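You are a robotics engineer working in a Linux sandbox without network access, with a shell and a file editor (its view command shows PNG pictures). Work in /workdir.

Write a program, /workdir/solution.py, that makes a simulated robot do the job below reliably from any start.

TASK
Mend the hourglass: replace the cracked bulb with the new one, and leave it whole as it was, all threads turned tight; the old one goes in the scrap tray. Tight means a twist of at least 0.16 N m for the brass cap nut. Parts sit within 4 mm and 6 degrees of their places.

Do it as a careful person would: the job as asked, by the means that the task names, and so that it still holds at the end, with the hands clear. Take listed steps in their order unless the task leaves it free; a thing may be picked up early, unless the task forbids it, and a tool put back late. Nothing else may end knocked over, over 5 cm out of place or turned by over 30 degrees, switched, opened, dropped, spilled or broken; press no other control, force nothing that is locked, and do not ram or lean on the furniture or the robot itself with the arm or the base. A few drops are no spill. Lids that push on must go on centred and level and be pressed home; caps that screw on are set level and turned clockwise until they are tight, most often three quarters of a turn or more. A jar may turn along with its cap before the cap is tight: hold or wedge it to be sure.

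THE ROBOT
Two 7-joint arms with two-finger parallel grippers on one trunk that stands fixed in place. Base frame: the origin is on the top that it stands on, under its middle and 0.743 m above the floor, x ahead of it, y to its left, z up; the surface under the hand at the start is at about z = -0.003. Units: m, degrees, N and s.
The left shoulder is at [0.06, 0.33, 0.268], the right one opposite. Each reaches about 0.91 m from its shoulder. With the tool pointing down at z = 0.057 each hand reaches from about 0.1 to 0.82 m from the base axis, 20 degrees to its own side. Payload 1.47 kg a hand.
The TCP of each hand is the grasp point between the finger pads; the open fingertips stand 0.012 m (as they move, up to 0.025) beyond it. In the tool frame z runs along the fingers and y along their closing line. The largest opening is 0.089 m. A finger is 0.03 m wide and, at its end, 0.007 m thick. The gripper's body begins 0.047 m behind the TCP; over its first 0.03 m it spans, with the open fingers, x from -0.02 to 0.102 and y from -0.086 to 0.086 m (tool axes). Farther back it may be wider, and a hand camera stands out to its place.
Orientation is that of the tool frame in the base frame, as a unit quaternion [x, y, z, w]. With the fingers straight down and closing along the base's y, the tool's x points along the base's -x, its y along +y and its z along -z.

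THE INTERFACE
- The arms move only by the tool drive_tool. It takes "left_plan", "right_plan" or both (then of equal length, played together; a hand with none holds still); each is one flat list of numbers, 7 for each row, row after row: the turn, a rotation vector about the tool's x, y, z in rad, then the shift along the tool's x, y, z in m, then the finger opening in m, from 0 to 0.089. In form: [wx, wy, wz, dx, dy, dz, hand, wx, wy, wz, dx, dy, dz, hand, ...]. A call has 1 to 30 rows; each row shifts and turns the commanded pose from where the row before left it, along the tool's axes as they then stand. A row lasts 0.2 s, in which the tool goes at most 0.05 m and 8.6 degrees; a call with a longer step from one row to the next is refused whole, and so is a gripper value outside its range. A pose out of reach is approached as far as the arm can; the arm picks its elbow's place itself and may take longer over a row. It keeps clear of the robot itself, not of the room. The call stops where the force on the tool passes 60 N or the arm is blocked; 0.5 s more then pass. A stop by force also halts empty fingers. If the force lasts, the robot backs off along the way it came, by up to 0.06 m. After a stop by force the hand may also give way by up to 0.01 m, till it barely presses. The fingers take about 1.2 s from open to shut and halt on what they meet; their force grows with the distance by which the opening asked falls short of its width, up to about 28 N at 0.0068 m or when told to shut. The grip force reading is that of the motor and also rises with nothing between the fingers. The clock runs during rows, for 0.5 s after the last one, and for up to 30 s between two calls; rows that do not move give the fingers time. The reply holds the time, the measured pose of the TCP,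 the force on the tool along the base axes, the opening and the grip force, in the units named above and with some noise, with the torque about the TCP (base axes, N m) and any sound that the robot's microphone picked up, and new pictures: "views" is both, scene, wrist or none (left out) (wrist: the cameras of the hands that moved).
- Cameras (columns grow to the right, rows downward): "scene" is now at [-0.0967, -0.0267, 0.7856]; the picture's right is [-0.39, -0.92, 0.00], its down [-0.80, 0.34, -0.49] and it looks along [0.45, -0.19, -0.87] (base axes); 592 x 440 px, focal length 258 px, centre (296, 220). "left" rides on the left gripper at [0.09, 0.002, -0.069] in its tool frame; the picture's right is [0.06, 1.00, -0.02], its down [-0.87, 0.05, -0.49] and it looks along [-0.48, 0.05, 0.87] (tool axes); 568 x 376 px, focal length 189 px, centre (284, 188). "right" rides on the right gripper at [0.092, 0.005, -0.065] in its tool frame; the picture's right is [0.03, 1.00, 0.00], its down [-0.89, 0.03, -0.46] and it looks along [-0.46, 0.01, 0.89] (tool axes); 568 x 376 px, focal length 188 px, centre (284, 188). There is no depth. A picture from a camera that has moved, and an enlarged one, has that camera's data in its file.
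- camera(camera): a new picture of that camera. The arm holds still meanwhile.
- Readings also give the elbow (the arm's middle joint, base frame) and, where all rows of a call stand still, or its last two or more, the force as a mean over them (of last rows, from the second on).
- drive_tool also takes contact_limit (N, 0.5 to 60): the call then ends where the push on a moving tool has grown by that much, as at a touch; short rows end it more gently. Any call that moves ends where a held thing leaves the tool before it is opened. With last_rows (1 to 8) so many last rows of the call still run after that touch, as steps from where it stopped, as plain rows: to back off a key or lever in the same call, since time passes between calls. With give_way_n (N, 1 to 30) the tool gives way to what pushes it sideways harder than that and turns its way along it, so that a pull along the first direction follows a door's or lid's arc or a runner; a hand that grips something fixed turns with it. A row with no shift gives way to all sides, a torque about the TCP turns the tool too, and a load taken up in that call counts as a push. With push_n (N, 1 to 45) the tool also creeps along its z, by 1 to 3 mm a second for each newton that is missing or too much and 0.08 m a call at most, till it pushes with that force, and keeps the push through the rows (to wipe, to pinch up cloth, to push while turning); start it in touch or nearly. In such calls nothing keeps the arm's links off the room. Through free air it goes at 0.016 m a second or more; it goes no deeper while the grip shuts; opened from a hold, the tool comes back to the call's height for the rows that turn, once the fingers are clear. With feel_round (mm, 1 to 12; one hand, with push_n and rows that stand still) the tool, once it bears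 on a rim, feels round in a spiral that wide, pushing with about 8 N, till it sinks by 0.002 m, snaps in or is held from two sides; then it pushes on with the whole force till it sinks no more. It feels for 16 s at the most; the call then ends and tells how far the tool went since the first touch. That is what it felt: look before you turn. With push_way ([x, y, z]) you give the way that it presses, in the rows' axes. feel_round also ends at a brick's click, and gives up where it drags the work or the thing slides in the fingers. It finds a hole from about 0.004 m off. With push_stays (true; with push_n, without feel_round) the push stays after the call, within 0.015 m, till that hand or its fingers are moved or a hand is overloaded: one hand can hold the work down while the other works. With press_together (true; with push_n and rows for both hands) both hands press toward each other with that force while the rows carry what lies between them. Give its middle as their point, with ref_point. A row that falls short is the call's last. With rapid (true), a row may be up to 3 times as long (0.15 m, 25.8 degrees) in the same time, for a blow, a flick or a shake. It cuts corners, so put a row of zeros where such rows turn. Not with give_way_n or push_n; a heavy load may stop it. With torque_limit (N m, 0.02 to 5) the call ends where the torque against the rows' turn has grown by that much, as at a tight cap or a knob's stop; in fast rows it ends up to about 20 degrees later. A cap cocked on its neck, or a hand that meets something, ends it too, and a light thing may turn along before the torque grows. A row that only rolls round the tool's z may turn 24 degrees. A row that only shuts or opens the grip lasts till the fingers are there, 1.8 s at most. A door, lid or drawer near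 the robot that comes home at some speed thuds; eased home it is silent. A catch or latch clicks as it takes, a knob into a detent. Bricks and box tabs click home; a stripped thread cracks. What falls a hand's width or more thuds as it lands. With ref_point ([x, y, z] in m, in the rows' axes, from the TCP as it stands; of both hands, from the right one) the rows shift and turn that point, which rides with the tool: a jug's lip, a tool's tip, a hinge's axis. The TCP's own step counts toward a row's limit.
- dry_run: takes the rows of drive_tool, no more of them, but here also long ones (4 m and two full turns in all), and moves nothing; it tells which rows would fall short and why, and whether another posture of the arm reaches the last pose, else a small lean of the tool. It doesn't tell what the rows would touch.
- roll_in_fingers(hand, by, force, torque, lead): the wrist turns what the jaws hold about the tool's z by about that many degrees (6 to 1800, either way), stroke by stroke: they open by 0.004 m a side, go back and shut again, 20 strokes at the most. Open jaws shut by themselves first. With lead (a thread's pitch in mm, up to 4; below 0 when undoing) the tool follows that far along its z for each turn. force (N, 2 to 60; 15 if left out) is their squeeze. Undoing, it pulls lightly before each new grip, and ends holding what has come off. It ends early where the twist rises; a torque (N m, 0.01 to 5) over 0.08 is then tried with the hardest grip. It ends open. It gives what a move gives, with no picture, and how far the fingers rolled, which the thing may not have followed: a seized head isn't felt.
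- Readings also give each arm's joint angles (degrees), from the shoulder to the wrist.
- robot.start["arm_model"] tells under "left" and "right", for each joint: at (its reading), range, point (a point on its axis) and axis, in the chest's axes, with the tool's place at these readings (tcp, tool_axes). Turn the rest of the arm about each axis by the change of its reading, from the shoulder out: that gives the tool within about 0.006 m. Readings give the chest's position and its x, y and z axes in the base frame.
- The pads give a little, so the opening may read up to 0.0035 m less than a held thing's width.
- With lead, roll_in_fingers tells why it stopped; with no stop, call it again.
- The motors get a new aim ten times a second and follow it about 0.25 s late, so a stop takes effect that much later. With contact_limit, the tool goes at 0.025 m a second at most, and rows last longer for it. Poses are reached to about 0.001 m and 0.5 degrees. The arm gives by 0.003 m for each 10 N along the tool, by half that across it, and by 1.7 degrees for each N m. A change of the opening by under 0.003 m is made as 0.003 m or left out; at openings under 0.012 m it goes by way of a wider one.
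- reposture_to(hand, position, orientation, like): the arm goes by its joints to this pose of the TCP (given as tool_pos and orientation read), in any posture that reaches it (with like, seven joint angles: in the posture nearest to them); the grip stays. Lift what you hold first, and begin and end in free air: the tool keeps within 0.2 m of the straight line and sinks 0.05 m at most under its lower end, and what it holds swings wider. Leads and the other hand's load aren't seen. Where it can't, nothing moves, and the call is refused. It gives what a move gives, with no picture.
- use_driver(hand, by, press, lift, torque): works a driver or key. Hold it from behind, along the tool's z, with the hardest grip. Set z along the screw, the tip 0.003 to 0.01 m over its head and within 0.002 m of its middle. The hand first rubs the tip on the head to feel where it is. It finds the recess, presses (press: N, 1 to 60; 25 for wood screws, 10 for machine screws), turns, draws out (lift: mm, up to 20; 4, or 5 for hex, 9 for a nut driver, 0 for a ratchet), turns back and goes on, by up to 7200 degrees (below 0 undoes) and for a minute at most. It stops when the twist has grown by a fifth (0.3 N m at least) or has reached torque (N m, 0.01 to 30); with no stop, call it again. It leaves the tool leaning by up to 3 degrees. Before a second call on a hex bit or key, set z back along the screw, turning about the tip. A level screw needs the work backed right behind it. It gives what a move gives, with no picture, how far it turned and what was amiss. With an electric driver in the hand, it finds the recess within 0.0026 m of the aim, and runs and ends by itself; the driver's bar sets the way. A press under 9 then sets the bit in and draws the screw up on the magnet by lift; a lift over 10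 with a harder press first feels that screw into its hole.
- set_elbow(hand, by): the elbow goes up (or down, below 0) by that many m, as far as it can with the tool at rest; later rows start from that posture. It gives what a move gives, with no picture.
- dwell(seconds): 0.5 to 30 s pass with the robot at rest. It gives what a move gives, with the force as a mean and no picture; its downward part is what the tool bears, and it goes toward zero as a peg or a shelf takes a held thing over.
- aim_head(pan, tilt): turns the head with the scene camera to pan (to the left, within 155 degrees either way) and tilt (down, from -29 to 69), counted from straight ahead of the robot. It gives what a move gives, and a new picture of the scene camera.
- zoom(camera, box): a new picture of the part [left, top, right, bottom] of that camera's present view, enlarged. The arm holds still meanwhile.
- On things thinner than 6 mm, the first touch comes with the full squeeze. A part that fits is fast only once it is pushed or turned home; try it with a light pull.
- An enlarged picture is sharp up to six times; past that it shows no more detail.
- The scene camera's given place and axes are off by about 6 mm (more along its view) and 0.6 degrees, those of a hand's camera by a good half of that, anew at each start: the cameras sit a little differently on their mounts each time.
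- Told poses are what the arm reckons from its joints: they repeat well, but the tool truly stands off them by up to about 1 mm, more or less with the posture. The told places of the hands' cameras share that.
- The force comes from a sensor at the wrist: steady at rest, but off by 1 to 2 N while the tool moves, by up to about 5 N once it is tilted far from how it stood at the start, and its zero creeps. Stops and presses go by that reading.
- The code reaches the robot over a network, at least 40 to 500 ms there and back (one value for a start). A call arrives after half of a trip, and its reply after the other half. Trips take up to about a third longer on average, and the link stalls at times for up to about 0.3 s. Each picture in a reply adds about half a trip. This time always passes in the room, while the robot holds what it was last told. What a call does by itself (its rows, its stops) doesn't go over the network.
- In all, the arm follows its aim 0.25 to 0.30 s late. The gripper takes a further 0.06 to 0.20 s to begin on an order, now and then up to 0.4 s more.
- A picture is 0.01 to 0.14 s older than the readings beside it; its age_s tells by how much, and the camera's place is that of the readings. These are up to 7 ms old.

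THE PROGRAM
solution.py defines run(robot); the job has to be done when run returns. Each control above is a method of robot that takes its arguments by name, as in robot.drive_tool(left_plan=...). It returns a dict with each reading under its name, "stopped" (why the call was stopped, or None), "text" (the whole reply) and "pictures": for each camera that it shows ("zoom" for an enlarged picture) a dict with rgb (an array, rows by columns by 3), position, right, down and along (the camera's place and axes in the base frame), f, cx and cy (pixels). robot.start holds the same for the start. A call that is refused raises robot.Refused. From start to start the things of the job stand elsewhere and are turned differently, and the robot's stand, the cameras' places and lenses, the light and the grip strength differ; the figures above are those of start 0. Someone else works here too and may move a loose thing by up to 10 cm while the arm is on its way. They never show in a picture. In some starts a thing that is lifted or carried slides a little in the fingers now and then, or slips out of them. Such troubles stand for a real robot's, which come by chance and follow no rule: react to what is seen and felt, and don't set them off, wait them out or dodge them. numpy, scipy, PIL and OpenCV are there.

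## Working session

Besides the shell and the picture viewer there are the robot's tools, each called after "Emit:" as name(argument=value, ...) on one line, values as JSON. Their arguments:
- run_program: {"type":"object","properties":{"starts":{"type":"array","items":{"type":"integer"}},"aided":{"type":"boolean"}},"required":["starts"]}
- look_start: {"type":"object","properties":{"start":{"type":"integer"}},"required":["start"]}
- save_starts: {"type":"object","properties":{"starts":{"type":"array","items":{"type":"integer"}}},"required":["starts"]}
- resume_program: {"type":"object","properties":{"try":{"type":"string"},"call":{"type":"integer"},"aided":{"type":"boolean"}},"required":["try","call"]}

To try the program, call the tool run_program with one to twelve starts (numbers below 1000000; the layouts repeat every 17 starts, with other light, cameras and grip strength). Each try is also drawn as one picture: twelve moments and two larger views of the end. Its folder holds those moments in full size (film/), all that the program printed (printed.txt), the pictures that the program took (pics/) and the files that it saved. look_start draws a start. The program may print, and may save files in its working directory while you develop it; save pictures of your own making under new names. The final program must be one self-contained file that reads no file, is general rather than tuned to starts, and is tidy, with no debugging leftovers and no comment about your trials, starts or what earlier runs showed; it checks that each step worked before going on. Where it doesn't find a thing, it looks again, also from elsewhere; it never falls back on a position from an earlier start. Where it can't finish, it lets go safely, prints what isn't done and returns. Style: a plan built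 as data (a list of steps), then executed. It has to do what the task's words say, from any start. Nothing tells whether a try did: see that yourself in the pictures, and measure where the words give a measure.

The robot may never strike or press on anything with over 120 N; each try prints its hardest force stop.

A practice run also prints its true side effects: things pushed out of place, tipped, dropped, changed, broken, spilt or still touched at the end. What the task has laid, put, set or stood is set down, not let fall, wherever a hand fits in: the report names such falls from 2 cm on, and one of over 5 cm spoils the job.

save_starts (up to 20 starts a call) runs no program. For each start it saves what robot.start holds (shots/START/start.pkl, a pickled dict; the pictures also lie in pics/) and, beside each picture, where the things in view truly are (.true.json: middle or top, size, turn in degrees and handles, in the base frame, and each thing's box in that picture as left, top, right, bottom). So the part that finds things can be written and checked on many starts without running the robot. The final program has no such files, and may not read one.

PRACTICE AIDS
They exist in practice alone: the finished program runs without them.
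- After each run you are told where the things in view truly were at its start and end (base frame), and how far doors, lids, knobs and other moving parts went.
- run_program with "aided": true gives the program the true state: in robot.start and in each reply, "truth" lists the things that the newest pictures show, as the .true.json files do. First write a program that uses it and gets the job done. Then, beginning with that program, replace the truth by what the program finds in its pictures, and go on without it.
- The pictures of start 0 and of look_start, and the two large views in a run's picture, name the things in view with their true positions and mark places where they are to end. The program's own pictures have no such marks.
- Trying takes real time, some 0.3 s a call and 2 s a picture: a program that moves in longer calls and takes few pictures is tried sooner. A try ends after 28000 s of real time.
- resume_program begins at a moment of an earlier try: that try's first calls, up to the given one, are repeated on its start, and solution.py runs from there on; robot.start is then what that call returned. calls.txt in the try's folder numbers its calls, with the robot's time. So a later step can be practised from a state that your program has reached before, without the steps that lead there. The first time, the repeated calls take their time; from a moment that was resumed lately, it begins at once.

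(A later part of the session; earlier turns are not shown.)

```bash
cd /workdir && cat dev/p4_things.py; cat dev/p6_bench.py
```

```text
# ---------------------------------------------------------------- things
# The room that a thing takes up is a set of upright cylinders: x, y, radius, bottom, top.
# A colour is a pair of bounds on the tint (see View.tint).

WOOD = (-0.15, -0.06, -0.9), (0.16, 0.06, 0.6)
WHITE = (0.2, -0.1, 0.1), (1.0, 0.35, 1.5)
STEEL = (0.4, -0.1, -0.8), (1.3, 0.35, 0.55)
GREEN = (0.25, -0.5, -1.6), (1.5, 0.1, 0.0)
TEAL = (0.7, -0.7, -1.3), (2.0, 0.0, 0.0)
PINK = (0.08, 0.04, -0.3), (0.8, 0.5, 0.7)
MILKY = (0.35, -0.2, 0.15), (1.1, 0.2, 1.2)
BRASS = (-3.0, -1.2, -2.5), (-0.35, -0.03, 0.3)
CORK = (-0.8, -0.25, -0.4), (-0.1, 0.25, 0.4)

WORK_AREA = (0.08, -0.6), (0.5, 0.65)
BACK_AREA = (0.44, -0.8), (0.74, 0.8)
MAST = np.array([(0.0, 0.0, 0.03, 0.0, 1.0), (0.0, 0.0, 0.06, -0.02, 0.05)])


def placed(bulk, origins, yaws):
    """A set of cylinders, stood at each of the origins with that heading."""
    yaws = np.asarray(yaws, float)[..., None]
    centres = np.asarray(origins)[..., None, :] + bulk[:, :1] * toward(yaws) + bulk[:, 1:2] * toward(yaws + 90)
    return np.concatenate([centres[..., :2], bulk[:, 2:] + centres[..., 2:] * [0, 1, 1]], -1)


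def drum(radius, top, bottom=0.0, at=(0.0, 0.0)):
    return np.array([(at[0], at[1], radius, bottom, top)])


def ball(point, radius):
    return drum(radius, point[2] + radius, point[2] - radius, point)


def gap(bodies, obstacles):
    """For each set of cylinders, the smallest gap to the obstacles."""
    a, b = bodies[..., None, :], obstacles
    level = apart(a, b) - a[..., 2] - b[:, 2]
    return np.maximum(level, np.maximum(a[..., 3] - b[:, 4], b[:, 3] - a[..., 4])).min((-1, -2))


def ring(radius, height, count=8):
    return radius * toward(np.arange(count) * 360 / count) + height * UP


@dataclass(eq=False)
class Thing:
    name: str
    outline: np.ndarray                # what is looked for from afar
    bulk: np.ndarray                   # the room that the hand leaves it
    detail: np.ndarray = None          # what is fitted from close by
    core: np.ndarray = None            # the room that it truly takes, where that is less
    turns: tuple = (0,)                # headings to try when looking for it
    sizes: tuple = (1.0,)              # sizes to try, till its size is known
    tilts: tuple = (0,)                # how it may come to rest after a fall
    colours: tuple = ()                # pairs of a colour and the points that show it
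    area: tuple = WORK_AREA            # where it may be
    step: float = 3 * MM               # spacing of the places to try
    sure: float = 0.15                 # the least match that counts as found
    width: float = 0.0                 # what the fingers close on
    grip: float = 0.0                  # height of the fingertips over its foot when they hold it
    seat: np.ndarray = None            # its place in the stand
    mounted: bool = False
    lost: bool = False                 # whether it may have left its noted pose
    rise: float = 0.0                  # how far a nut is screwed up from its seat
    pose: Pose = None

    @property
    def height(self):
        return self.bulk[:, 4].max()

    @property
    def extent(self):
        """How far it reaches from its middle."""
        return max(self.height / 2, self.bulk[0, 2])

    @property
    def span(self):
        return self.width * self.pose.scale

    @property
    def askew(self):
        return self.pose.tilt > 8

    @property
    def middle(self):
        return self.pose.point(self.height / 2 * UP)

    @property
    def top(self):
        return at_height(self.middle, self.body(self.pose)[:, 4].max())

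    @property
    def bottom(self):
        return at_height(self.middle, self.pose.point(self.outline[:, POINT])[:, 2].min())

    @property
    def grasp(self):
        """Where the TCP is when the fingers hold it from above."""
        pinch = self.pose.point((self.grip + 0.01) * UP)
        return at_height(pinch, max(pinch[2] - 0.01 * self.pose.scale, self.bottom[2] + 2 * MM) + fingertip(self.span))

    def body(self, pose, exact=False):
        """The room that it takes up in a pose."""
        if pose.tilt > 30:
            return np.vstack([ball(pose.point(share * self.height * UP), self.bulk[0, 2]) for share in (0.2, 0.5, 0.8)])
        bulk = self.core if exact and self.core is not None else self.bulk
        return placed(bulk * pose.scale, pose.origin, pose.yaw)

    def resting(self, axes):
        """Its pose with these axes when it rests on the origin, with its middle right above."""
        pose = Pose(np.zeros(3), axes, self.pose.scale).shifted(-self.height / 2 * UP)
        return Pose(pose.origin - pose.point(self.outline[:, POINT])[:, 2].min() * UP, axes, pose.scale)


def make_leaflet():
    face = [(0, -205, 259), (-94, -205, 0), (-94, 205, 0), (0, 205, 259), (0, -205, 259)]
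    paper = np.array([(0.094 * (up - 1), y, 0.259 * up)
                      for up in (0.1, 0.35, 0.6, 0.85) for y in np.linspace(-0.18, 0.18, 6)])
    before = np.array([(-0.112, y, 0.0) for y in np.linspace(-0.19, 0.19, 12)])
    bulk = [drum(0.028, top, at=(x, y)) for y in np.linspace(-0.21, 0.21, 12)
            for x, top in ((-0.072, 0.12), (-0.035, 0.21), (0.0, 0.265), (0.06, 0.16))]
    return Thing('leaflet', wires(face, 14), np.vstack(bulk), turns=range(-32, 33, 4), sizes=(0.95, 1, 1.05, 1.1),
                 colours=[(WHITE, paper), (WOOD, before)], area=BACK_AREA, step=0.012, sure=0.13)


def make_plant():
    pot = lathe([(0, 0), (40, 0), (48, 90), (0, 90)], 24, creases=[2], sides=[1.3, 1.7])
    return Thing('plant', pot, drum(0.125, 0.3), colours=[(TEAL, np.vstack([ring(0.025, 0.02), ring(0.03, 0.06)]))],
                 area=BACK_AREA, step=0.012, sure=0.06)


def make_tray():
    bulk = np.vstack([drum(0.078, 0.035, at=(x, 0)) for x in (-0.04, 0.04)])
    core = np.vstack([*(drum(0.025, 4 * MM, at=place) for place in grid((-0.07, -0.035), (0.07, 0.035), 0.035, 0)),
                      *(drum(5 * MM, 0.033, at=place) for place in oblong(178, 114, 32, 10))])
    return Thing('scrap tray', oblong(178, 114, 32, 8), bulk, core=core, turns=range(0, 180, 8), sizes=(0.95, 1.05),
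                 colours=[(STEEL, grid((-0.06, -0.03), (0.06, 0.03), 0.06, 0.025))], step=0.012, sure=0.25)


def make_cork_rest():
    core = np.vstack([drum(0.02, 0.016, at=place) for place in around(np.zeros(3), 0.021, 0.021)])
    return Thing('cork rest', oblong(80, 80, 16, 6), drum(0.055, 0.018), core=core, turns=range(0, 90, 10),
                 sizes=(0.95, 1.05), colours=[(CORK, ring(0.03, 0.016)), (WOOD, ring(0.075, 0.0))], step=0.006,
                 sure=0.12)


def make_stand():
    core = np.vstack([drum(STAND_RADIUS, BASE_TOP), *(drum(6 * MM, STUD_TOP, at=post) for post in POSTS)])
    return Thing('stand', np.vstack([BASE, copies(RIM, PLATE_SEAT * UP)]), drum(STAND_RADIUS, STUD_TOP), core=core,
                 sizes=(0.94, 1, 1.06), colours=[(GREEN, ring(0.055, 0.02, 12)), (WOOD, ring(0.1, 0.0))],
                 step=0.006, sure=0.06)


def make_bulb(name, cracked):
    sand, upper = ring(0.014, 0.022, 6), ring(0.014, 0.105, 6)
    colours = [(MILKY, sand), (MILKY, upper)] if cracked else [(PINK, sand), (WOOD, ring(0.06, 0.0))]
    return Thing(name, np.vstack([GLASS, PLUG, SAND]), drum(0.027, 0.135), PLUG, sizes=(0.96, 1.04),
                 tilts=(0, 12, 75, 90, 108), colours=colours, step=0.006, sure=0.07, width=0.051, grip=0.097,
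                 seat=SOCKET_FLOOR * UP, mounted=cracked)


def make_collar():
    return Thing('cork collar', COLLAR, drum(0.018, 0.011), COLLAR, tilts=(0, 22), width=0.036, grip=0.0025,
                 seat=(SOCKET_FLOOR + COLLAR_SEAT) * UP, mounted=True)


def make_plate():
    core = np.vstack([drum(STAND_RADIUS, PLATE_HEIGHT), drum(0.012, KNOB_TOP)])
    return Thing('top plate', np.vstack([RIM, KNOB]), drum(STAND_RADIUS, KNOB_TOP),
                 np.vstack([RIM, KNOB, copies(HOLE, POSTS)]), core, tilts=(0, 12), step=0.006, width=0.024,
                 grip=PLATE_HEIGHT + 0.003, seat=PLATE_SEAT * UP, mounted=True)


def make_nut(name, post):
    return Thing(name, NUT, drum(0.01, 0.0165), NUT, tilts=(0, 90, 137, 180), colours=[(BRASS, ring(0.004, 0.008, 4))],
                 sure=0.1, width=0.0196, grip=0.002, seat=post + (PLATE_SEAT + PLATE_HEIGHT) * UP, mounted=True)
# ---------------------------------------------------------------- finding and handling things

NUT_NAMES = 'first cap nut', 'second cap nut', 'third cap nut'
LOOK_HEIGHT = 0.075
STAND_ROOM = 0.16                      # kept free around the stand, which creeps while its nuts are turned
SLACK = 0.013                          # how much wider than a thing the fingers open


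class Bench:
    """The two arms and what is known of the table."""

    def __init__(self, robot):
        self.link = Link(robot)
        self.worker, self.helper = Arm(self.link, 'left'), Arm(self.link, 'right')
        self.stand, self.tray, self.plate, self.collar = make_stand(), make_tray(), make_plate(), make_collar()
        self.old_bulb, self.new_bulb = make_bulb('cracked bulb', True), make_bulb('new bulb', False)
        self.nuts = [make_nut(name, post) for name, post in zip(NUT_NAMES, POSTS)]
        self.parts = [*self.nuts, self.plate, self.collar, self.old_bulb, self.new_bulb]
        self.on_table = [make_leaflet(), self.tray, self.stand, self.new_bulb, make_cork_rest(), make_plant()]
        self.things = {thing.name: thing for thing in self.on_table + self.parts}
        self.table = -3 * MM
        self.fixtures = MAST
        self.overview = []             # views of the whole table
        self.home = None               # where the stand was found
        self.way_out = []              # the helper's way back from the stand

    # ---- room

    @property
    def hourglass(self):
        return [self.stand, *(part for part in self.parts if part.mounted)]

    def bodies(self, besides=(), exact=False):
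        known = [thing for thing in self.things.values() if thing.pose and not thing.lost]
        return np.vstack([self.fixtures, *(thing.body(thing.pose, exact) for thing in known
                                           if thing not in (*besides, self.worker.load))])

    def obstacles(self, besides=(), exact=False):
        """What the working hand has to keep clear of."""
        return np.vstack([self.bodies(besides, exact), self.helper.body, *self.worker.barred,
                          drum(0.085, 0.6, at=self.worker.shoulder)])

    def bare(self, points):
        return np.any([view.shows(WOOD, points)[0] for view in self.overview], axis=0)

    def twist_room(self, point, besides=()):
        """For each of the TWISTS, the room that the working hand has at a point."""
        return self.worker.room(point, TWISTS, self.obstacles(besides))

    def free_twists(self, point, besides=()):
        room = self.twist_room(point, besides)
        return TWISTS[room >= min(CLEARANCE, room.max() - 3 * MM)]

    def best_twist(self, room, liking=0.0):
        return TWISTS[np.argmax(np.minimum(room, 0.04) - 5e-5 * np.abs(TWISTS - liking))]

    def go(self, point, twist):
        if not self.worker.load:
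            self.straighten()
        self.worker.travel(point, twist, self.obstacles())

    def straighten(self):
        self.worker.straighten(self.bodies())

    def look_from(self, point, twist, *subject):
        """A picture from a place, or from as near to it as the hand gets."""
        arm = self.worker
        with suppress(Trouble):
            self.go(point + max(FOLDED + 0.02 - apart(point, arm.shoulder), 0) * toward(arm.azimuth(point)), twist)
        return arm.view(*subject)

    def place_stand(self, pose):
        """Note where the stand is, with all that is mounted in it, and what it looks like now."""
        self.stand.pose = pose
        for part in self.hourglass[1:]:
            part.pose = pose.shifted(part.seat + part.rise * UP)
        if self.plate.mounted:
            bare_post = np.vstack([STUD, copies(HOLE, self.plate.seat)])
            self.stand.outline = np.vstack([BASE, copies(RIM, self.plate.seat)])
            self.stand.detail = np.vstack([copies(self.plate.outline, self.plate.seat), *(
                copies(NUT, nut.seat + nut.rise * UP) if nut.mounted else copies(bare_post, post)
                for nut, post in zip(self.nuts, POSTS))])
        else:
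            self.stand.outline = BASE
            self.stand.detail = np.vstack([BASE, copies(np.vstack([STUD, LEDGE, PILLAR]), POSTS)])

    def note(self, thing, pose):
        if thing is self.stand:
            self.place_stand(pose)
        else:
            thing.pose = pose

    # ---- finding

    def spot(self, thing, views, places):
        """Pick a thing out in wide views, at one of the places; tells whether it was there."""
        taken = np.vstack([self.bodies(self.hourglass if thing is self.stand else [thing, self.old_bulb]),
                           self.worker.body[:1], self.helper.body[:1]])
        places = places[gap(placed(drum(0.012, 0.01), places, 0), taken) > 0]
        guess = (thing.pose or Pose(np.zeros(3), np.eye(3))).upright(self.table)
        sizes = np.array(thing.sizes) / guess.scale
        pose, score = search(views, thing.outline, guess, places, thing.step, thing.turns, sizes, thing.colours)
        if score > thing.sure:
            self.note(thing, pose)
        return score > thing.sure

    def views_from(self, point, count, points, margin):
        """Pictures of the points from a place above them, with the hand's camera on as many sides."""
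        arm = self.worker
        places = point + np.arange(0, max(0.3 - point[2], MM), 0.02)[:, None] * UP
        rooms = np.array([np.median(self.twist_room(place)) for place in places])
        point = places[np.argmax(rooms >= min(CLEARANCE, rooms.max() - 3 * MM))]
        free = self.free_twists(point)
        cameras = point + 0.09 * toward(arm.azimuth(point) + free) + 0.07 * UP
        sights = np.linspace(at_height(point, points[:, 2].max()), cameras, 20)[4:]
        hidden = gap(placed(drum(0.01, 0.0), sights, 0), self.bodies()).min(0) < 0
        choices = [[np.abs(wrap(free - first - 360 * k / count)).argmin() for k in range(count)] for first in free]
        choice = min(choices, key=lambda i: np.linalg.norm(toward(free[i]).sum(0)) + hidden[i].sum()
                     + 0.001 * abs(free[i[0]] - arm.twist) + 0.002 * np.abs(free[i]).max())
        twists = sorted(free[choice], reverse=bool(arm.twist > free[choice].mean()))
        return [self.look_from(point, twist, points, margin) for twist in twists]

    def lookouts(self, middle):
        """Two places and twists, far apart, from which the hand's camera looks at a point from aside."""
        arm = self.worker
        offsets, sides = np.array(list(product((0.05, 0.11, 0.17, 0.25), range(0, 360, 15)))).T
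        points = middle + offsets[:, None] * toward(sides)
        twists = np.clip(arm.twist_for(points, sides), TWISTS[0], TWISTS[-1])
        radii = apart(points, arm.shoulder)
        wants = [0.24 - radii, radii - arm.reach(middle[2]) + 0.03, 0.07 - arm.room(points, twists, self.obstacles()),
                 (0.25 - apart(points, self.helper.shoulder)) / 3]
        effort = np.abs(offsets - 0.11) + 1e-4 * np.abs(twists) + 10 * np.maximum(wants, 0).sum(0)
        pairs = effort + effort[:, None] + 0.001 * np.maximum(120 - np.abs(wrap(sides - sides[:, None])), 0)
        chosen = sorted(np.unravel_index(pairs.argmin(), pairs.shape), key=lambda i: abs(twists[i] - arm.twist))
        return [(points[i], twists[i]) for i in chosen]

    def wide_views(self, middle):
        """Two pictures of the table around a point, from high above."""
        self.worker.rise(0.25)
        self.worker.opening = 0.088
        return [self.look_from(*lookout) for lookout in self.lookouts(at_height(middle, self.table + 0.3))]

    def seek(self, thing, reach):
        """Look for a thing that stands on the table within reach of where it was."""
        middle = at_height(thing.pose.origin, self.table)
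        return self.spot(thing, self.wide_views(middle), around(middle, reach, thing.step))

    def match(self, thing, views, margin, any_turn=False):
        """Fit a thing that lies within a margin of its noted pose; gives the pose and the match."""
        pose, keyed = thing.pose, thing in (self.stand, self.plate)
        lopsided = thing is self.stand and len({nut.mounted for nut in self.nuts}) > 1
        sweep = (180 if lopsided else 60) if any_turn else 28
        pose, _ = search(views, thing.detail, pose, around(pose.origin, margin, 2 * MM), 2 * MM,
                         range(-sweep, sweep + 1, 4) if keyed else (0,))
        pose, _ = search(views, thing.detail, pose, around(pose.origin, 3 * MM, MM), MM,
                         range(-3, 4) if keyed else (0,))
        return fit(views, thing.detail, pose, z=2 * MM * (len(views) > 1), yaw=2.0 * keyed)

    def measure(self, thing, margin=0.012, any_turn=False):
        """The exact pose of a thing from two close views, or None where it isn't about as noted."""
        self.place_stand(self.stand.pose)
        self.worker.opening = max(self.worker.opening, 0.05)
        views = self.views_from(at_height(thing.top, self.skyline(thing) + LOOK_HEIGHT), 2,
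                                thing.pose.point(thing.detail[:, POINT]), margin)
        pose, score = self.match(thing, views, margin, any_turn)
        return pose if score > 0.33 else None

    def glance(self, thing, margin):
        """The pose of a thing as the hand's camera sees it from where it is, or None."""
        pose, score = self.match(thing, [self.worker.view(thing.pose.point(thing.detail[:, POINT]), margin)], margin)
        return pose if score > 0.25 else None

    def slide(self):
        """Note how the load has slid down and turned in the fingers; gives how far down."""
        arm, thing = self.worker, self.worker.load
        shifts = np.arange(max(thing.grip - thing.height, -0.024), 4 * MM, MM)[:, None] * UP
        noted, keyed = thing.pose, thing is self.plate
        view = arm.view(np.vstack(noted.point(thing.detail[:, POINT]) + shifts[[0, -1], None]), 5 * MM)
        pose, _ = search([view], thing.detail, noted, noted.origin + shifts, MM, range(-16, 17) if keyed else (0,))
        pose, score = fit([view], thing.detail, pose, xy=0.6 * MM, z=2 * MM, tilt=1.5, yaw=2.0 * keyed)
        if score < 0.3:
            return 0.0
        slide, turn = noted.origin[2] - pose.origin[2], wrap(noted.yaw - pose.yaw)
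        arm.held = Pose(arm.held.origin + slide * UP, turned(turn * UP) @ arm.held.axes, noted.scale)
        arm.track_load()
        return slide

    def confirm(self, thing, any_turn=False):
        """Tell whether a thing stands about where it is noted, and note its exact pose."""
        pose = self.measure(thing, 0.02 if thing is self.stand else 0.012, any_turn)
        if pose:
            self.note(thing, pose.upright(thing.pose.origin[2]))
        return pose is not None

    def find_stand(self):
        stand = self.stand
        if not (self.confirm(stand)
                or any(self.seek(stand, reach) and self.confirm(stand, True) for reach in (0.13, 0.13, 0.35))):
            raise Trouble('the stand is nowhere to be seen')

    # ---- handling

    def skyline(self, thing, origin=None):
        """The height over which the fingertips are clear of a thing and of a frame around it."""
        framed = apart(thing.pose.origin if origin is None else origin, self.stand.pose.origin) < STAND_RADIUS
        return max(other.top[2] for other in [thing, *(self.hourglass if framed else ())])

    def frame_twist(self):
        """A twist at which the open fingers fit between the pillars."""
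        arm, point = self.worker, self.stand.pose.point(0.14 * UP)
        twists = arm.twist_for(point, self.stand.pose.yaw + np.array([60, 180, 300]))
        twists = twists[np.abs(twists) <= TWISTS[-1]]
        room = arm.room(point, twists, self.obstacles(self.hourglass))
        return twists[np.argmax(np.minimum(room, 0.04) - 5e-5 * np.abs(twists))]

    def reach_for(self, thing, twist):
        """Bring the open fingers down around a thing."""
        arm = self.worker
        goal = arm.pose_for(thing.grasp, twist)
        self.go(at_height(goal.origin, self.skyline(thing) + 0.032), twist)
        arm.settle(Pose(at_height(goal.origin, arm.position[2]), goal.axes))
        whole = self.stand if thing.mounted and self.plate.mounted else thing
        seen = self.glance(whole, 6 * MM)
        if not seen or apart(seen.origin, whole.pose.origin) > 4 * MM:
            raise Trouble(f'the {thing.name} is no longer where it was seen')
        if arm.creep(goal.origin[2], 3, 4 * MM) and arm.position[2] > goal.origin[2] + 1.5 * MM:
            if not thing.mounted:
                arm.bar(goal)
            raise Trouble(f'something is in the way of the fingers at the {thing.name}')
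        arm.settle(goal)

    def pick(self, thing, twist=None):
        """Take a thing whose pose is known, and lift it clear of its place."""
        arm = self.worker
        framed = self.skyline(thing) > thing.top[2]
        arm.opening = thing.span + SLACK
        if twist is None:
            besides = self.hourglass if thing.mounted else [thing]
            twist = self.frame_twist() if framed else self.best_twist(self.twist_room(thing.grasp, besides))
        self.reach_for(thing, twist)
        arm.close_on(thing)
        if thing is self.plate:
            view = arm.view(thing.pose.point(thing.detail[:, POINT]), 5 * MM)
            places = around(thing.pose.origin, 2 * MM, MM)
            pose, _ = search([view], thing.detail, thing.pose, places, MM, range(-16, 17))
            thing.pose = Pose(thing.pose.origin, fit([view], thing.detail, pose, yaw=2.0)[0].axes, pose.scale)
        arm.lift(thing, 0.021)

    def lower(self, origin, twist, above, push=2.5):
        """Carry the load over a place and let it down till it bears; gives how far over the place."""
        arm = self.worker
        axes = arm.pose_for(origin, twist).axes
        goal = Pose(origin - axes @ arm.held.origin, axes)
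        if apart(arm.position, goal.origin) < 8 * MM:
            arm.rise(goal.origin[2] + above)
        self.go(goal.origin + above * UP, arm.twist_for(goal.origin, goal.yaw))
        near = Pose(goal.origin + min(above, 0.035) * UP, axes)
        if above <= 0.035 or not arm.creep(near.origin[2], 3, 5 * MM):
            arm.settle(near)
            arm.creep(goal.origin[2] - 0.012, push, 1.5 * MM)
        over = arm.position[2] - goal.origin[2]
        return over - self.slide() if over > 2 * MM else over

    def leave(self, thing):
        """Open the fingers and draw them up clear of a thing."""
        self.worker.let_go()
        self.worker.rise(self.skyline(thing) + 0.04)

    def set_down(self, origin, besides=()):
        arm, thing = self.worker, self.worker.load
        twist = self.best_twist(self.twist_room(origin + arm.held.origin[2] * UP, besides))
        if not -7 * MM < self.lower(origin, twist, 0.02) < (0.025 if thing.lost else 0.011):
            self.fixtures, thing.lost = np.vstack([self.fixtures, drum(0.02, 0.02, at=origin)]), True
            raise Trouble(f'the {thing.name} finds no level footing')
        arm.let_go()
        thing.pose = thing.pose.upright(origin[2])
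        self.leave(thing)

    def free_places(self, radius, height):
        """Places on bare table with room for a thing and for the hand at a height over it, best first."""
        arm, obstacles = self.worker, self.obstacles()
        places = grid(*WORK_AREA, 0.015, self.table)
        places = places[np.abs(apart(places, arm.shoulder) - 0.43) < 0.16]
        places = places[self.bare(places[:, None] + ring(radius + 0.02, 0.0, 12)).mean(1) > 0.8]
        if not len(places):
            raise Trouble('there is no bare table in reach')
        room = np.array([arm.room(places + height * UP, twist, obstacles) for twist in TWISTS[::4]])
        wants = [max(0.06 - radius, 0.03) - gap(placed(drum(radius, height), places, 0), obstacles),
                 np.maximum(CLEARANCE - room, 0).mean(0) / 2, 0.02 - room.max(0),
                 STAND_ROOM - apart(places, self.stand.pose.origin),
                 (0.22 - apart(places, MAST[0])) / 2, 0.25 - apart(places, self.helper.shoulder)]
        return places[np.argsort(apart(places, self.stand.pose.origin) + 20 * np.maximum(wants, 0).sum(0))]

    def touch(self, point):
        """The height at which the shut fingers meet a surface that is near a point."""
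        arm = self.worker
        arm.play(arm.fingers(0.0))
        self.go(point + 0.045 * UP, self.best_twist(self.twist_room(point + 0.045 * UP), arm.twist))
        if not arm.creep(point[2] + 0.006, 2, 2 * MM):
            raise Trouble('the fingers meet nothing where a surface was seen')
        height = arm.position[2] - fingertip(0.0)
        arm.rise(point[2] + 0.05)
        return height
```

```bash
cd /workdir && cat dev/p5_arm.py
```

```text
# ---------------------------------------------------------------- arms
# A hand that points down is placed by its TCP and its twist: the heading of its camera's side,
# counted from the line that runs from the shoulder through the TCP.

ROW_SHIFT, ROW_TURN, ROW_ROLL, ROWS_IN_A_CALL = 0.04, 8.0, 23.9, 30
CARE = 2.5                             # how many times slower the hand goes across with a load
HEAVY = 7.0                            # in N: more than any part weighs, less than the stand
TWISTS = np.arange(-152.0, 153.0, 8.0)
CLEARANCE = 0.015
CEILING, LEANING_HEIGHT = 0.43, 0.27
HAND_LENGTH = 0.247                    # from the wrist to the TCP
FOLDED = 0.18                          # with the wrist nearer than this to the shoulder, the arm jams
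LOOKOUT = np.array([0.0, -31.0, 0.0, 113.0, 0.0, 98.0, 0.0])


class Link:
    """The robot, with its latest readings."""

    def __init__(self, robot):
        self.robot = robot
        self.readings = dict(robot.start)

    def call(self, control, **arguments):
        plain = {name: np.asarray(value).tolist() for name, value in arguments.items()}
        try:
            reply = getattr(self.robot, control)(**plain)
        except self.robot.Refused as refusal:
            raise Trouble(f'the robot refused {control} ({refusal})') from refusal
        self.readings.update(reply)
        return reply

    def scene_view(self):
        return View(self.call('aim_head', pan=0, tilt=62)['pictures']['scene'])


class Chain:
    """The joints and links of an arm."""

    def __init__(self, model, chest):
        self.rest = np.array(model['at'])
        self.low, self.high = np.transpose(model['range']) + [[8], [-8]]
        self.pivots = np.array(model['point']) + chest
        self.spindles = np.array(model['axis']) / np.linalg.norm(model['axis'], axis=1, keepdims=True)
        self.tool = Pose(np.array(model['tcp']) + chest, turned(turn_of(np.transpose(model['tool_axes']))))

    def forward(self, joints):
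        """The tool's pose, and a point on each joint's axis and its direction."""
        link, pivots, spindles = Pose(np.zeros(3), np.eye(3)), [], []
        turns = turned(self.spindles * (joints - self.rest)[:, None])
        for pivot, spindle, turn in zip(self.pivots, self.spindles, turns):
            pivots.append(link.point(pivot))
            spindles.append(link.axes @ spindle)
            link = link.carrying(Pose(pivot - turn @ pivot, turn))
        return link.carrying(self.tool), np.array(pivots), np.array(spindles)

    def solve(self, goal, joints):
        """Joint angles near the given ones that bring the tool to a pose, or None."""
        for _ in range(60):
            tool, pivots, spindles = self.forward(joints)
            miss = np.concatenate([goal.origin - tool.origin, 0.2 * np.radians(turn_of(goal.axes @ tool.axes.T))])
            if np.linalg.norm(miss) < MM:
                return joints
            slopes = np.hstack([np.cross(spindles, tool.origin - pivots), 0.2 * spindles])
            move = np.degrees(slopes @ np.linalg.solve(slopes.T @ slopes + 1e-3 * np.eye(6), miss))
            joints = np.clip(joints + move * min(1, 20 / np.abs(move).max()), self.low, self.high)
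        return None

    def body(self, joints):
        """The room that the arm takes up, from its foot to its fingers."""
        tool, (_, shoulder, upper, elbow, wrist, _, flange), spindles = self.forward(joints)
        bulge = shoulder + 0.06 * spindles[1]
        hand = [((0, 0, 0), 0.022), ((0, 0, -0.06), 0.04), ((0.08, 0, -0.08), 0.035), ((0, 0, -0.13), 0.05)]
        return np.vstack([drum(0.068, shoulder[2] + 0.05, -0.02, shoulder), drum(0.1, 0.02, -0.02, shoulder),
                          *(ball(point, 0.055) for point in np.linspace(bulge, upper, 4)), ball(elbow, 0.09),
                          *(ball(point, 0.07) for point in np.linspace(elbow, wrist, 5)[1:]), ball(flange, 0.05),
                          *(ball(tool.point(point), radius) for point, radius in hand)])


class Arm:
    def __init__(self, link, side):
        self.link, self.side = link, side
        self.chain = Chain(link.readings['arm_model'][side], link.readings['chest position'])
        self.shoulder = self.chain.pivots[1]
        self.aim = self.tool           # the commanded pose, from which the next rows start
        self.opening = 0.088
        self.mount_error = np.zeros(6)
        self.first_view = self.view()
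        self.rest = LOOKOUT            # its posture while the other arm works
        self.barred = []               # places that its camera did not get to
        self.load = None               # the thing in the fingers
        self.held = None               # its pose in the tool's frame

    # ---- where it is

    def reading(self, name):
        return np.array(self.link.readings[f'{self.side}_{name}'], float)

    @property
    def position(self):
        return self.reading('tool_pos')

    @property
    def tool(self):
        return Pose(self.position, Rotation.from_quat(self.reading('orientation')).as_matrix())

    @property
    def twist(self):
        return self.twist_for(self.position, self.tool.yaw)

    @property
    def body(self):
        return self.chain.body(self.reading('joint angles'))

    def azimuth(self, point):
        return heading(point - self.shoulder)

    def twist_for(self, point, yaw):
        return wrap(yaw - self.azimuth(point))

    def pose_for(self, point, twist, lean=0.0):
        return Pose(point, downward(self.azimuth(point) + twist, lean))

    def natural_joints(self, point, twist):
        """Rough joint angles for a place and twist, with the elbow over the line to the hand."""
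        sign = self.chain.spindles[0, 2]
        return np.array([sign * self.azimuth(point), 0, 0, 120, 0, 60, -sign * twist])

    def reach(self, height):
        """How far from the shoulder the TCP gets at this height, pointing down."""
        return 0.076 + np.sqrt(0.63 ** 2 - (height + HAND_LENGTH - self.shoulder[2]) ** 2)

    def reaches(self, pose):
        wrist = pose.point(-HAND_LENGTH * UP)
        return FOLDED < apart(wrist, self.shoulder) < self.reach(wrist[2] - HAND_LENGTH)

    def hand_bulk(self, lean):
        """The room that the hand and its load take up, counted from the TCP."""
        half = (self.load.width if self.load else self.opening) / 2
        pairs = [(0.009, half + 0.005, 0.008, 0.02, -0.025), (-0.009, half + 0.005, 0.008, 0.02, -0.025),
                 (0, half + 0.014, 0.022, 0.05, 0.012), (0, 0.035, 0.032, 0.11, 0.047)]
        bulk = np.vstack([*(drum(*size, (x, side * y)) for x, y, *size in pairs for side in (-1, 1)),
                          *(drum(0.046, z + 0.04, z) for z in np.arange(0.06, 0.29, 0.04)),
                          drum(0.036, 0.115, 0.047, (0.078, 0))])
        centres = np.column_stack([bulk[:, :2], bulk[:, 3:].mean(1)])
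        bulk += (centres @ tipped(0, -lean).T - centres)[:, [0, 1, 1, 2, 2]]
        if self.load:
            return np.vstack([bulk, self.load.body(Pose(np.zeros(3), downward(0, lean)).carrying(self.held))])
        return bulk

    def room(self, points, twists, obstacles, lean=0.0):
        """The gap between the hand and the obstacles at these places and twists."""
        return gap(placed(self.hand_bulk(lean), points, self.azimuth(points) + twists), obstacles)

    # ---- seeing

    def view(self, points=None, margin=0.0):
        """A picture from the hand's camera, enlarged around the points if there are any."""
        if points is None:
            picture = self.link.call('camera', camera=self.side)['pictures'][self.side]
        else:
            camera = self.first_view
            camera.correct(self.mount_error)
            points = camera.tool.point((points - self.position) @ self.tool.axes)
            size = np.array(camera.clear.shape[::-1])
            pixels = np.clip(camera.project(points), 0, size)
            span = np.ptp(pixels, axis=0) + 2.4 * margin / camera.pixel_size(points.mean(0))
            half = size / 2 * np.clip((span / size).max(), 1 / 6, 1)
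            middle = np.clip((pixels.min(0) + pixels.max(0)) / 2, half, size - half)
            box = np.round([*middle - half, *middle + half]).astype(int)
            picture = self.link.call('zoom', camera=self.side, box=box)['pictures']['zoom']
        return View(picture, self.tool, float(self.reading('width')), self.mount_error)

    # ---- moving

    def row(self, turn=(0, 0, 0), shift=(0, 0, 0)):
        return np.round([*np.radians(turn), *shift, self.opening], 7)

    def rows_through(self, poses):
        steps = [pose.seen_from(before) for before, pose in zip([self.aim, *poses], poses)]
        return [self.row(turn_of(step.axes), step.origin) for step in steps]

    def play(self, rows, **options):
        """Run the rows; gives why the robot stopped short, or None."""
        for first in range(0, len(rows), ROWS_IN_A_CALL):
            part = rows[first:first + ROWS_IN_A_CALL]
            stopped = self.link.call('drive_tool', **{f'{self.side}_plan': np.ravel(part)}, **options)['stopped']
            for row in part:
                self.aim = self.tool if stopped else self.aim.carrying(Pose(row[3:6], turned(np.degrees(row[:3]))))
            self.track_load()
            if stopped:
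                return stopped
        return None

    def move(self, poses):
        """Go through the poses, in free air."""
        for _ in range(2):
            stopped = self.play(self.rows_through(poses))
            miss = poses[-1].seen_from(self.tool)
            distance, angle = np.linalg.norm(miss.origin), np.linalg.norm(turn_of(miss.axes))
            if distance > 2 * MM or angle > 0.8:
                self.aim = self.tool
            if stopped or distance > 0.03 or angle > 10:
                break
            if distance < 6 * MM:
                return
            poses = self.line(poses[-1])
        self.bar(poses[-1])
        raise FellShort(f'the {self.side} arm fell short ({stopped or "out of reach"})')

    def bar(self, pose):
        """Note a pose that did not work out, so that the next try has the camera on another side."""
        self.barred.append(ball(pose.point([0.1, 0, -0.08]), 0.01))

    def line(self, goal, step=ROW_SHIFT):
        """Poses on the straight way to a pose."""
        way = goal.seen_from(self.aim)
        turn = turn_of(way.axes)
        count = int(max(np.linalg.norm(way.origin) / step, np.linalg.norm(turn) / ROW_TURN)) + 1
        return [self.aim.carrying(Pose(share * way.origin, turned(share * turn)))
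                for share in np.arange(1, count + 1) / count]

    def rise(self, height):
        if self.position[2] < height - 5 * MM:
            self.follow([(at_height(self.position, height), self.twist)])

    def backed_off(self, height):
        """The aim, moved to a height: along the fingers where they slant a little, else plumb."""
        way = self.aim.axes[:, 2] if 150 < self.aim.tilt < 172 else UP
        return Pose(self.aim.origin + (height - self.aim.origin[2]) * way / way[2], self.aim.axes)

    def unlean(self):
        """Lift a leaning hand clear, and point its fingers down again."""
        if self.aim.tilt < 176:
            height, axes = max(LEANING_HEIGHT, self.position[2]), downward(heading(self.aim.axes[:, 1]) + 90)
            with suppress(FellShort):
                self.move(self.line(self.backed_off(height), ROW_SHIFT / 2))
            self.move(self.line(Pose(at_height(self.aim.origin, height), axes), ROW_SHIFT / 2))

    def settle(self, goal):
        """Take out what is left between the tool and a pose close by."""
        for _ in range(3):
            if np.linalg.norm((goal.origin - self.position) * [1, 1, 0.6]) > 0.7 * MM:
                self.aim = Pose(0.3 * self.aim.origin + 0.7 * self.position, self.aim.axes)
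                self.move(self.line(goal))

    def creep(self, height, limit, step):
        """Go up or down to a height, or till something is met; tells whether it was."""
        for attempt in range(5):
            start = self.position
            if not self.play(self.rows_through(self.line(self.backed_off(height), step)), contact_limit=limit):
                return False
            if attempt and abs(self.position[2] - start[2]) < 1.5 * MM:
                break
        return True

    def roll(self, by, rise=0.0, rate=ROW_ROLL):
        """Rows that raise the twist by an angle while the tool rises."""
        count = max(int(np.ceil(abs(by) / rate)), 1)
        return [self.row((0, 0, -by / count), (0, 0, -rise / count))] * count

    def course(self, stops):
        """Places and twists, one for each row, that swing about the shoulder through the stops."""
        polar = [(self.azimuth(point), apart(point, self.shoulder), point[2], twist) for point, twist in stops]
        steps = polar[:1]
        for start, end in zip(np.array(polar), np.array(polar[1:])):
            swing, out, rise, twist = end - start
            across = np.hypot(np.radians(swing) * max(start[1], end[1]), out)
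            length = np.hypot(across * (CARE if self.load else 1), rise)
            count = int(np.ceil(max(length / ROW_SHIFT, abs(swing) / ROW_TURN, abs(twist) / 360)))
            rest = swing + twist - np.clip(swing + twist, -ROW_TURN * count, ROW_TURN * count)
            arrived = end - [0, 0, 0, rest]
            steps += [*np.linspace(start, arrived, count + 1)[1:],
                      *np.linspace(arrived, end, int(np.ceil(abs(rest) / ROW_ROLL)) + 1)[1:]]
        azimuths, radii, heights, twists = np.transpose(steps[1:] or steps)
        radii = np.minimum(radii, self.reach(heights))
        return at_height(self.shoulder, 0) + radii[:, None] * toward(azimuths) + heights[:, None] * UP, twists

    def follow(self, stops):
        start = self.aim.origin, self.twist_for(self.aim.origin, self.aim.yaw)
        self.move([self.pose_for(*step) for step in (start, *zip(*self.course([start, *stops])))])

    def travel(self, goal, twist, obstacles):
        """Rise as far as needed to clear the obstacles, go across and come down to the goal."""
        start, first = self.aim.origin, self.twist_for(self.aim.origin, self.aim.yaw)
        ends = np.array([at_height(start, CEILING), at_height(goal, CEILING)])
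        needed = min(CLEARANCE, self.room(ends, np.array([first, twist]), obstacles).min() - MM)
        lowest = max(min(start[2], CEILING), goal[2])
        middle = (start + goal) / 2
        turning_places = [None, start, goal, middle, middle + [0.1, 0, 0], self.shoulder + [0.38, 0, 0]]
        routes = product(np.arange(lowest, max(lowest, CEILING) + 0.01, 0.012), turning_places)

        def length(route):
            return 2 * route[0] + apart(start if route[1] is None else route[1], ends).sum()

        best, best_room = None, 0.0
        for height, via in sorted(routes, key=lambda route: round(length(route), 4)):
            detour = [] if via is None else [(via, first), (via, twist)]
            across = [(at_height(point, height), roll) for point, roll in [(start, first), *detour, (goal, twist)]]
            room = self.room(*self.course(across), obstacles).min()
            if room > best_room:
                best, best_room = across, room
            if best and best_room >= needed:
                break
        if not best:
            raise Trouble('there is no clear way for the hand')
        self.follow([*best, (goal, twist)])

    def reposture(self, joints):
        tool = self.chain.forward(joints)[0]
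        stopped = self.link.call('reposture_to', hand=self.side, position=tool.origin, like=joints,
                                 orientation=Rotation.from_matrix(tool.axes).as_quat())['stopped']
        self.aim = self.tool
        if stopped:
            raise FellShort(f'the {self.side} arm fell short ({stopped})')

    def straighten(self, obstacles):
        """Where the elbow has wandered off to one side, bring it back over the line to the hand."""
        for share in (1, 0.5, 1):
            joints = self.reading('joint angles')
            if abs(joints[2]) < (55 if self.load else 30):
                return
            with suppress(FellShort):
                self.rise(0.25 - self.hand_bulk(0)[:, 3].min())
            upright = self.natural_joints(self.position, self.twist)
            joints = self.chain.solve(self.aim, joints + share * (upright - joints))
            if joints is not None and self.room_on_way(joints, obstacles) > CLEARANCE:
                with suppress(Trouble):
                    self.reposture(joints)

    def room_on_way(self, joints, obstacles):
        """The gap between the arm and the obstacles on its way to these joint angles."""
        way = np.linspace(self.reading('joint angles'), joints, 9)[1:]
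        return gap(np.array([self.chain.body(step)[3:] for step in way]), obstacles).min()

    def can_follow(self, poses):
        reply = self.link.call('dry_run', **{f'{self.side}_plan': np.ravel(self.rows_through(poses))})
        return 'fall short' not in reply['text']

    # ---- holding

    def fingers(self, opening):
        """Rows that bring the fingers to an opening."""
        self.opening = opening
        return [self.row()] * 2

    def pinches(self, thing):
        return abs(self.reading('width') - thing.span) < 2.5 * MM + 0.04 * thing.width

    def close_on(self, thing):
        self.play(self.fingers(0.0))
        if not self.pinches(thing):
            thing.lost = not thing.mounted
            raise Trouble(f'the fingers missed the {thing.name}')

    def carry(self, thing):
        self.load, self.held, thing.mounted = thing, thing.pose.seen_from(self.tool), False
        self.held.origin[1] -= self.held.point(thing.grip * UP)[1]

    def lift(self, thing, by):
        """Take up the thing in the fingers, unless it is stuck or something heavy hangs on it."""
        start = self.position[2]
        self.carry(thing)
        if self.creep(start + by, HEAVY, 3 * MM) or self.reading('force')[2] < -HEAVY:
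            self.creep(start, 2 * HEAVY, 2 * MM)
            self.let_go()
            raise Trouble(f'the {thing.name} does not come up')

    def track_load(self):
        thing = self.load
        if thing:
            thing.pose = self.tool.carrying(self.held)
            if self.reading('width') < 0.6 * thing.width:
                self.load, thing.lost = None, True
                raise Trouble(f'the {thing.name} slipped out of the fingers')

    def let_go(self):
        self.load = None
        if self.opening == 0.0:
            self.play(self.fingers(min(float(self.reading('width')) + 0.013, 0.088)))
```

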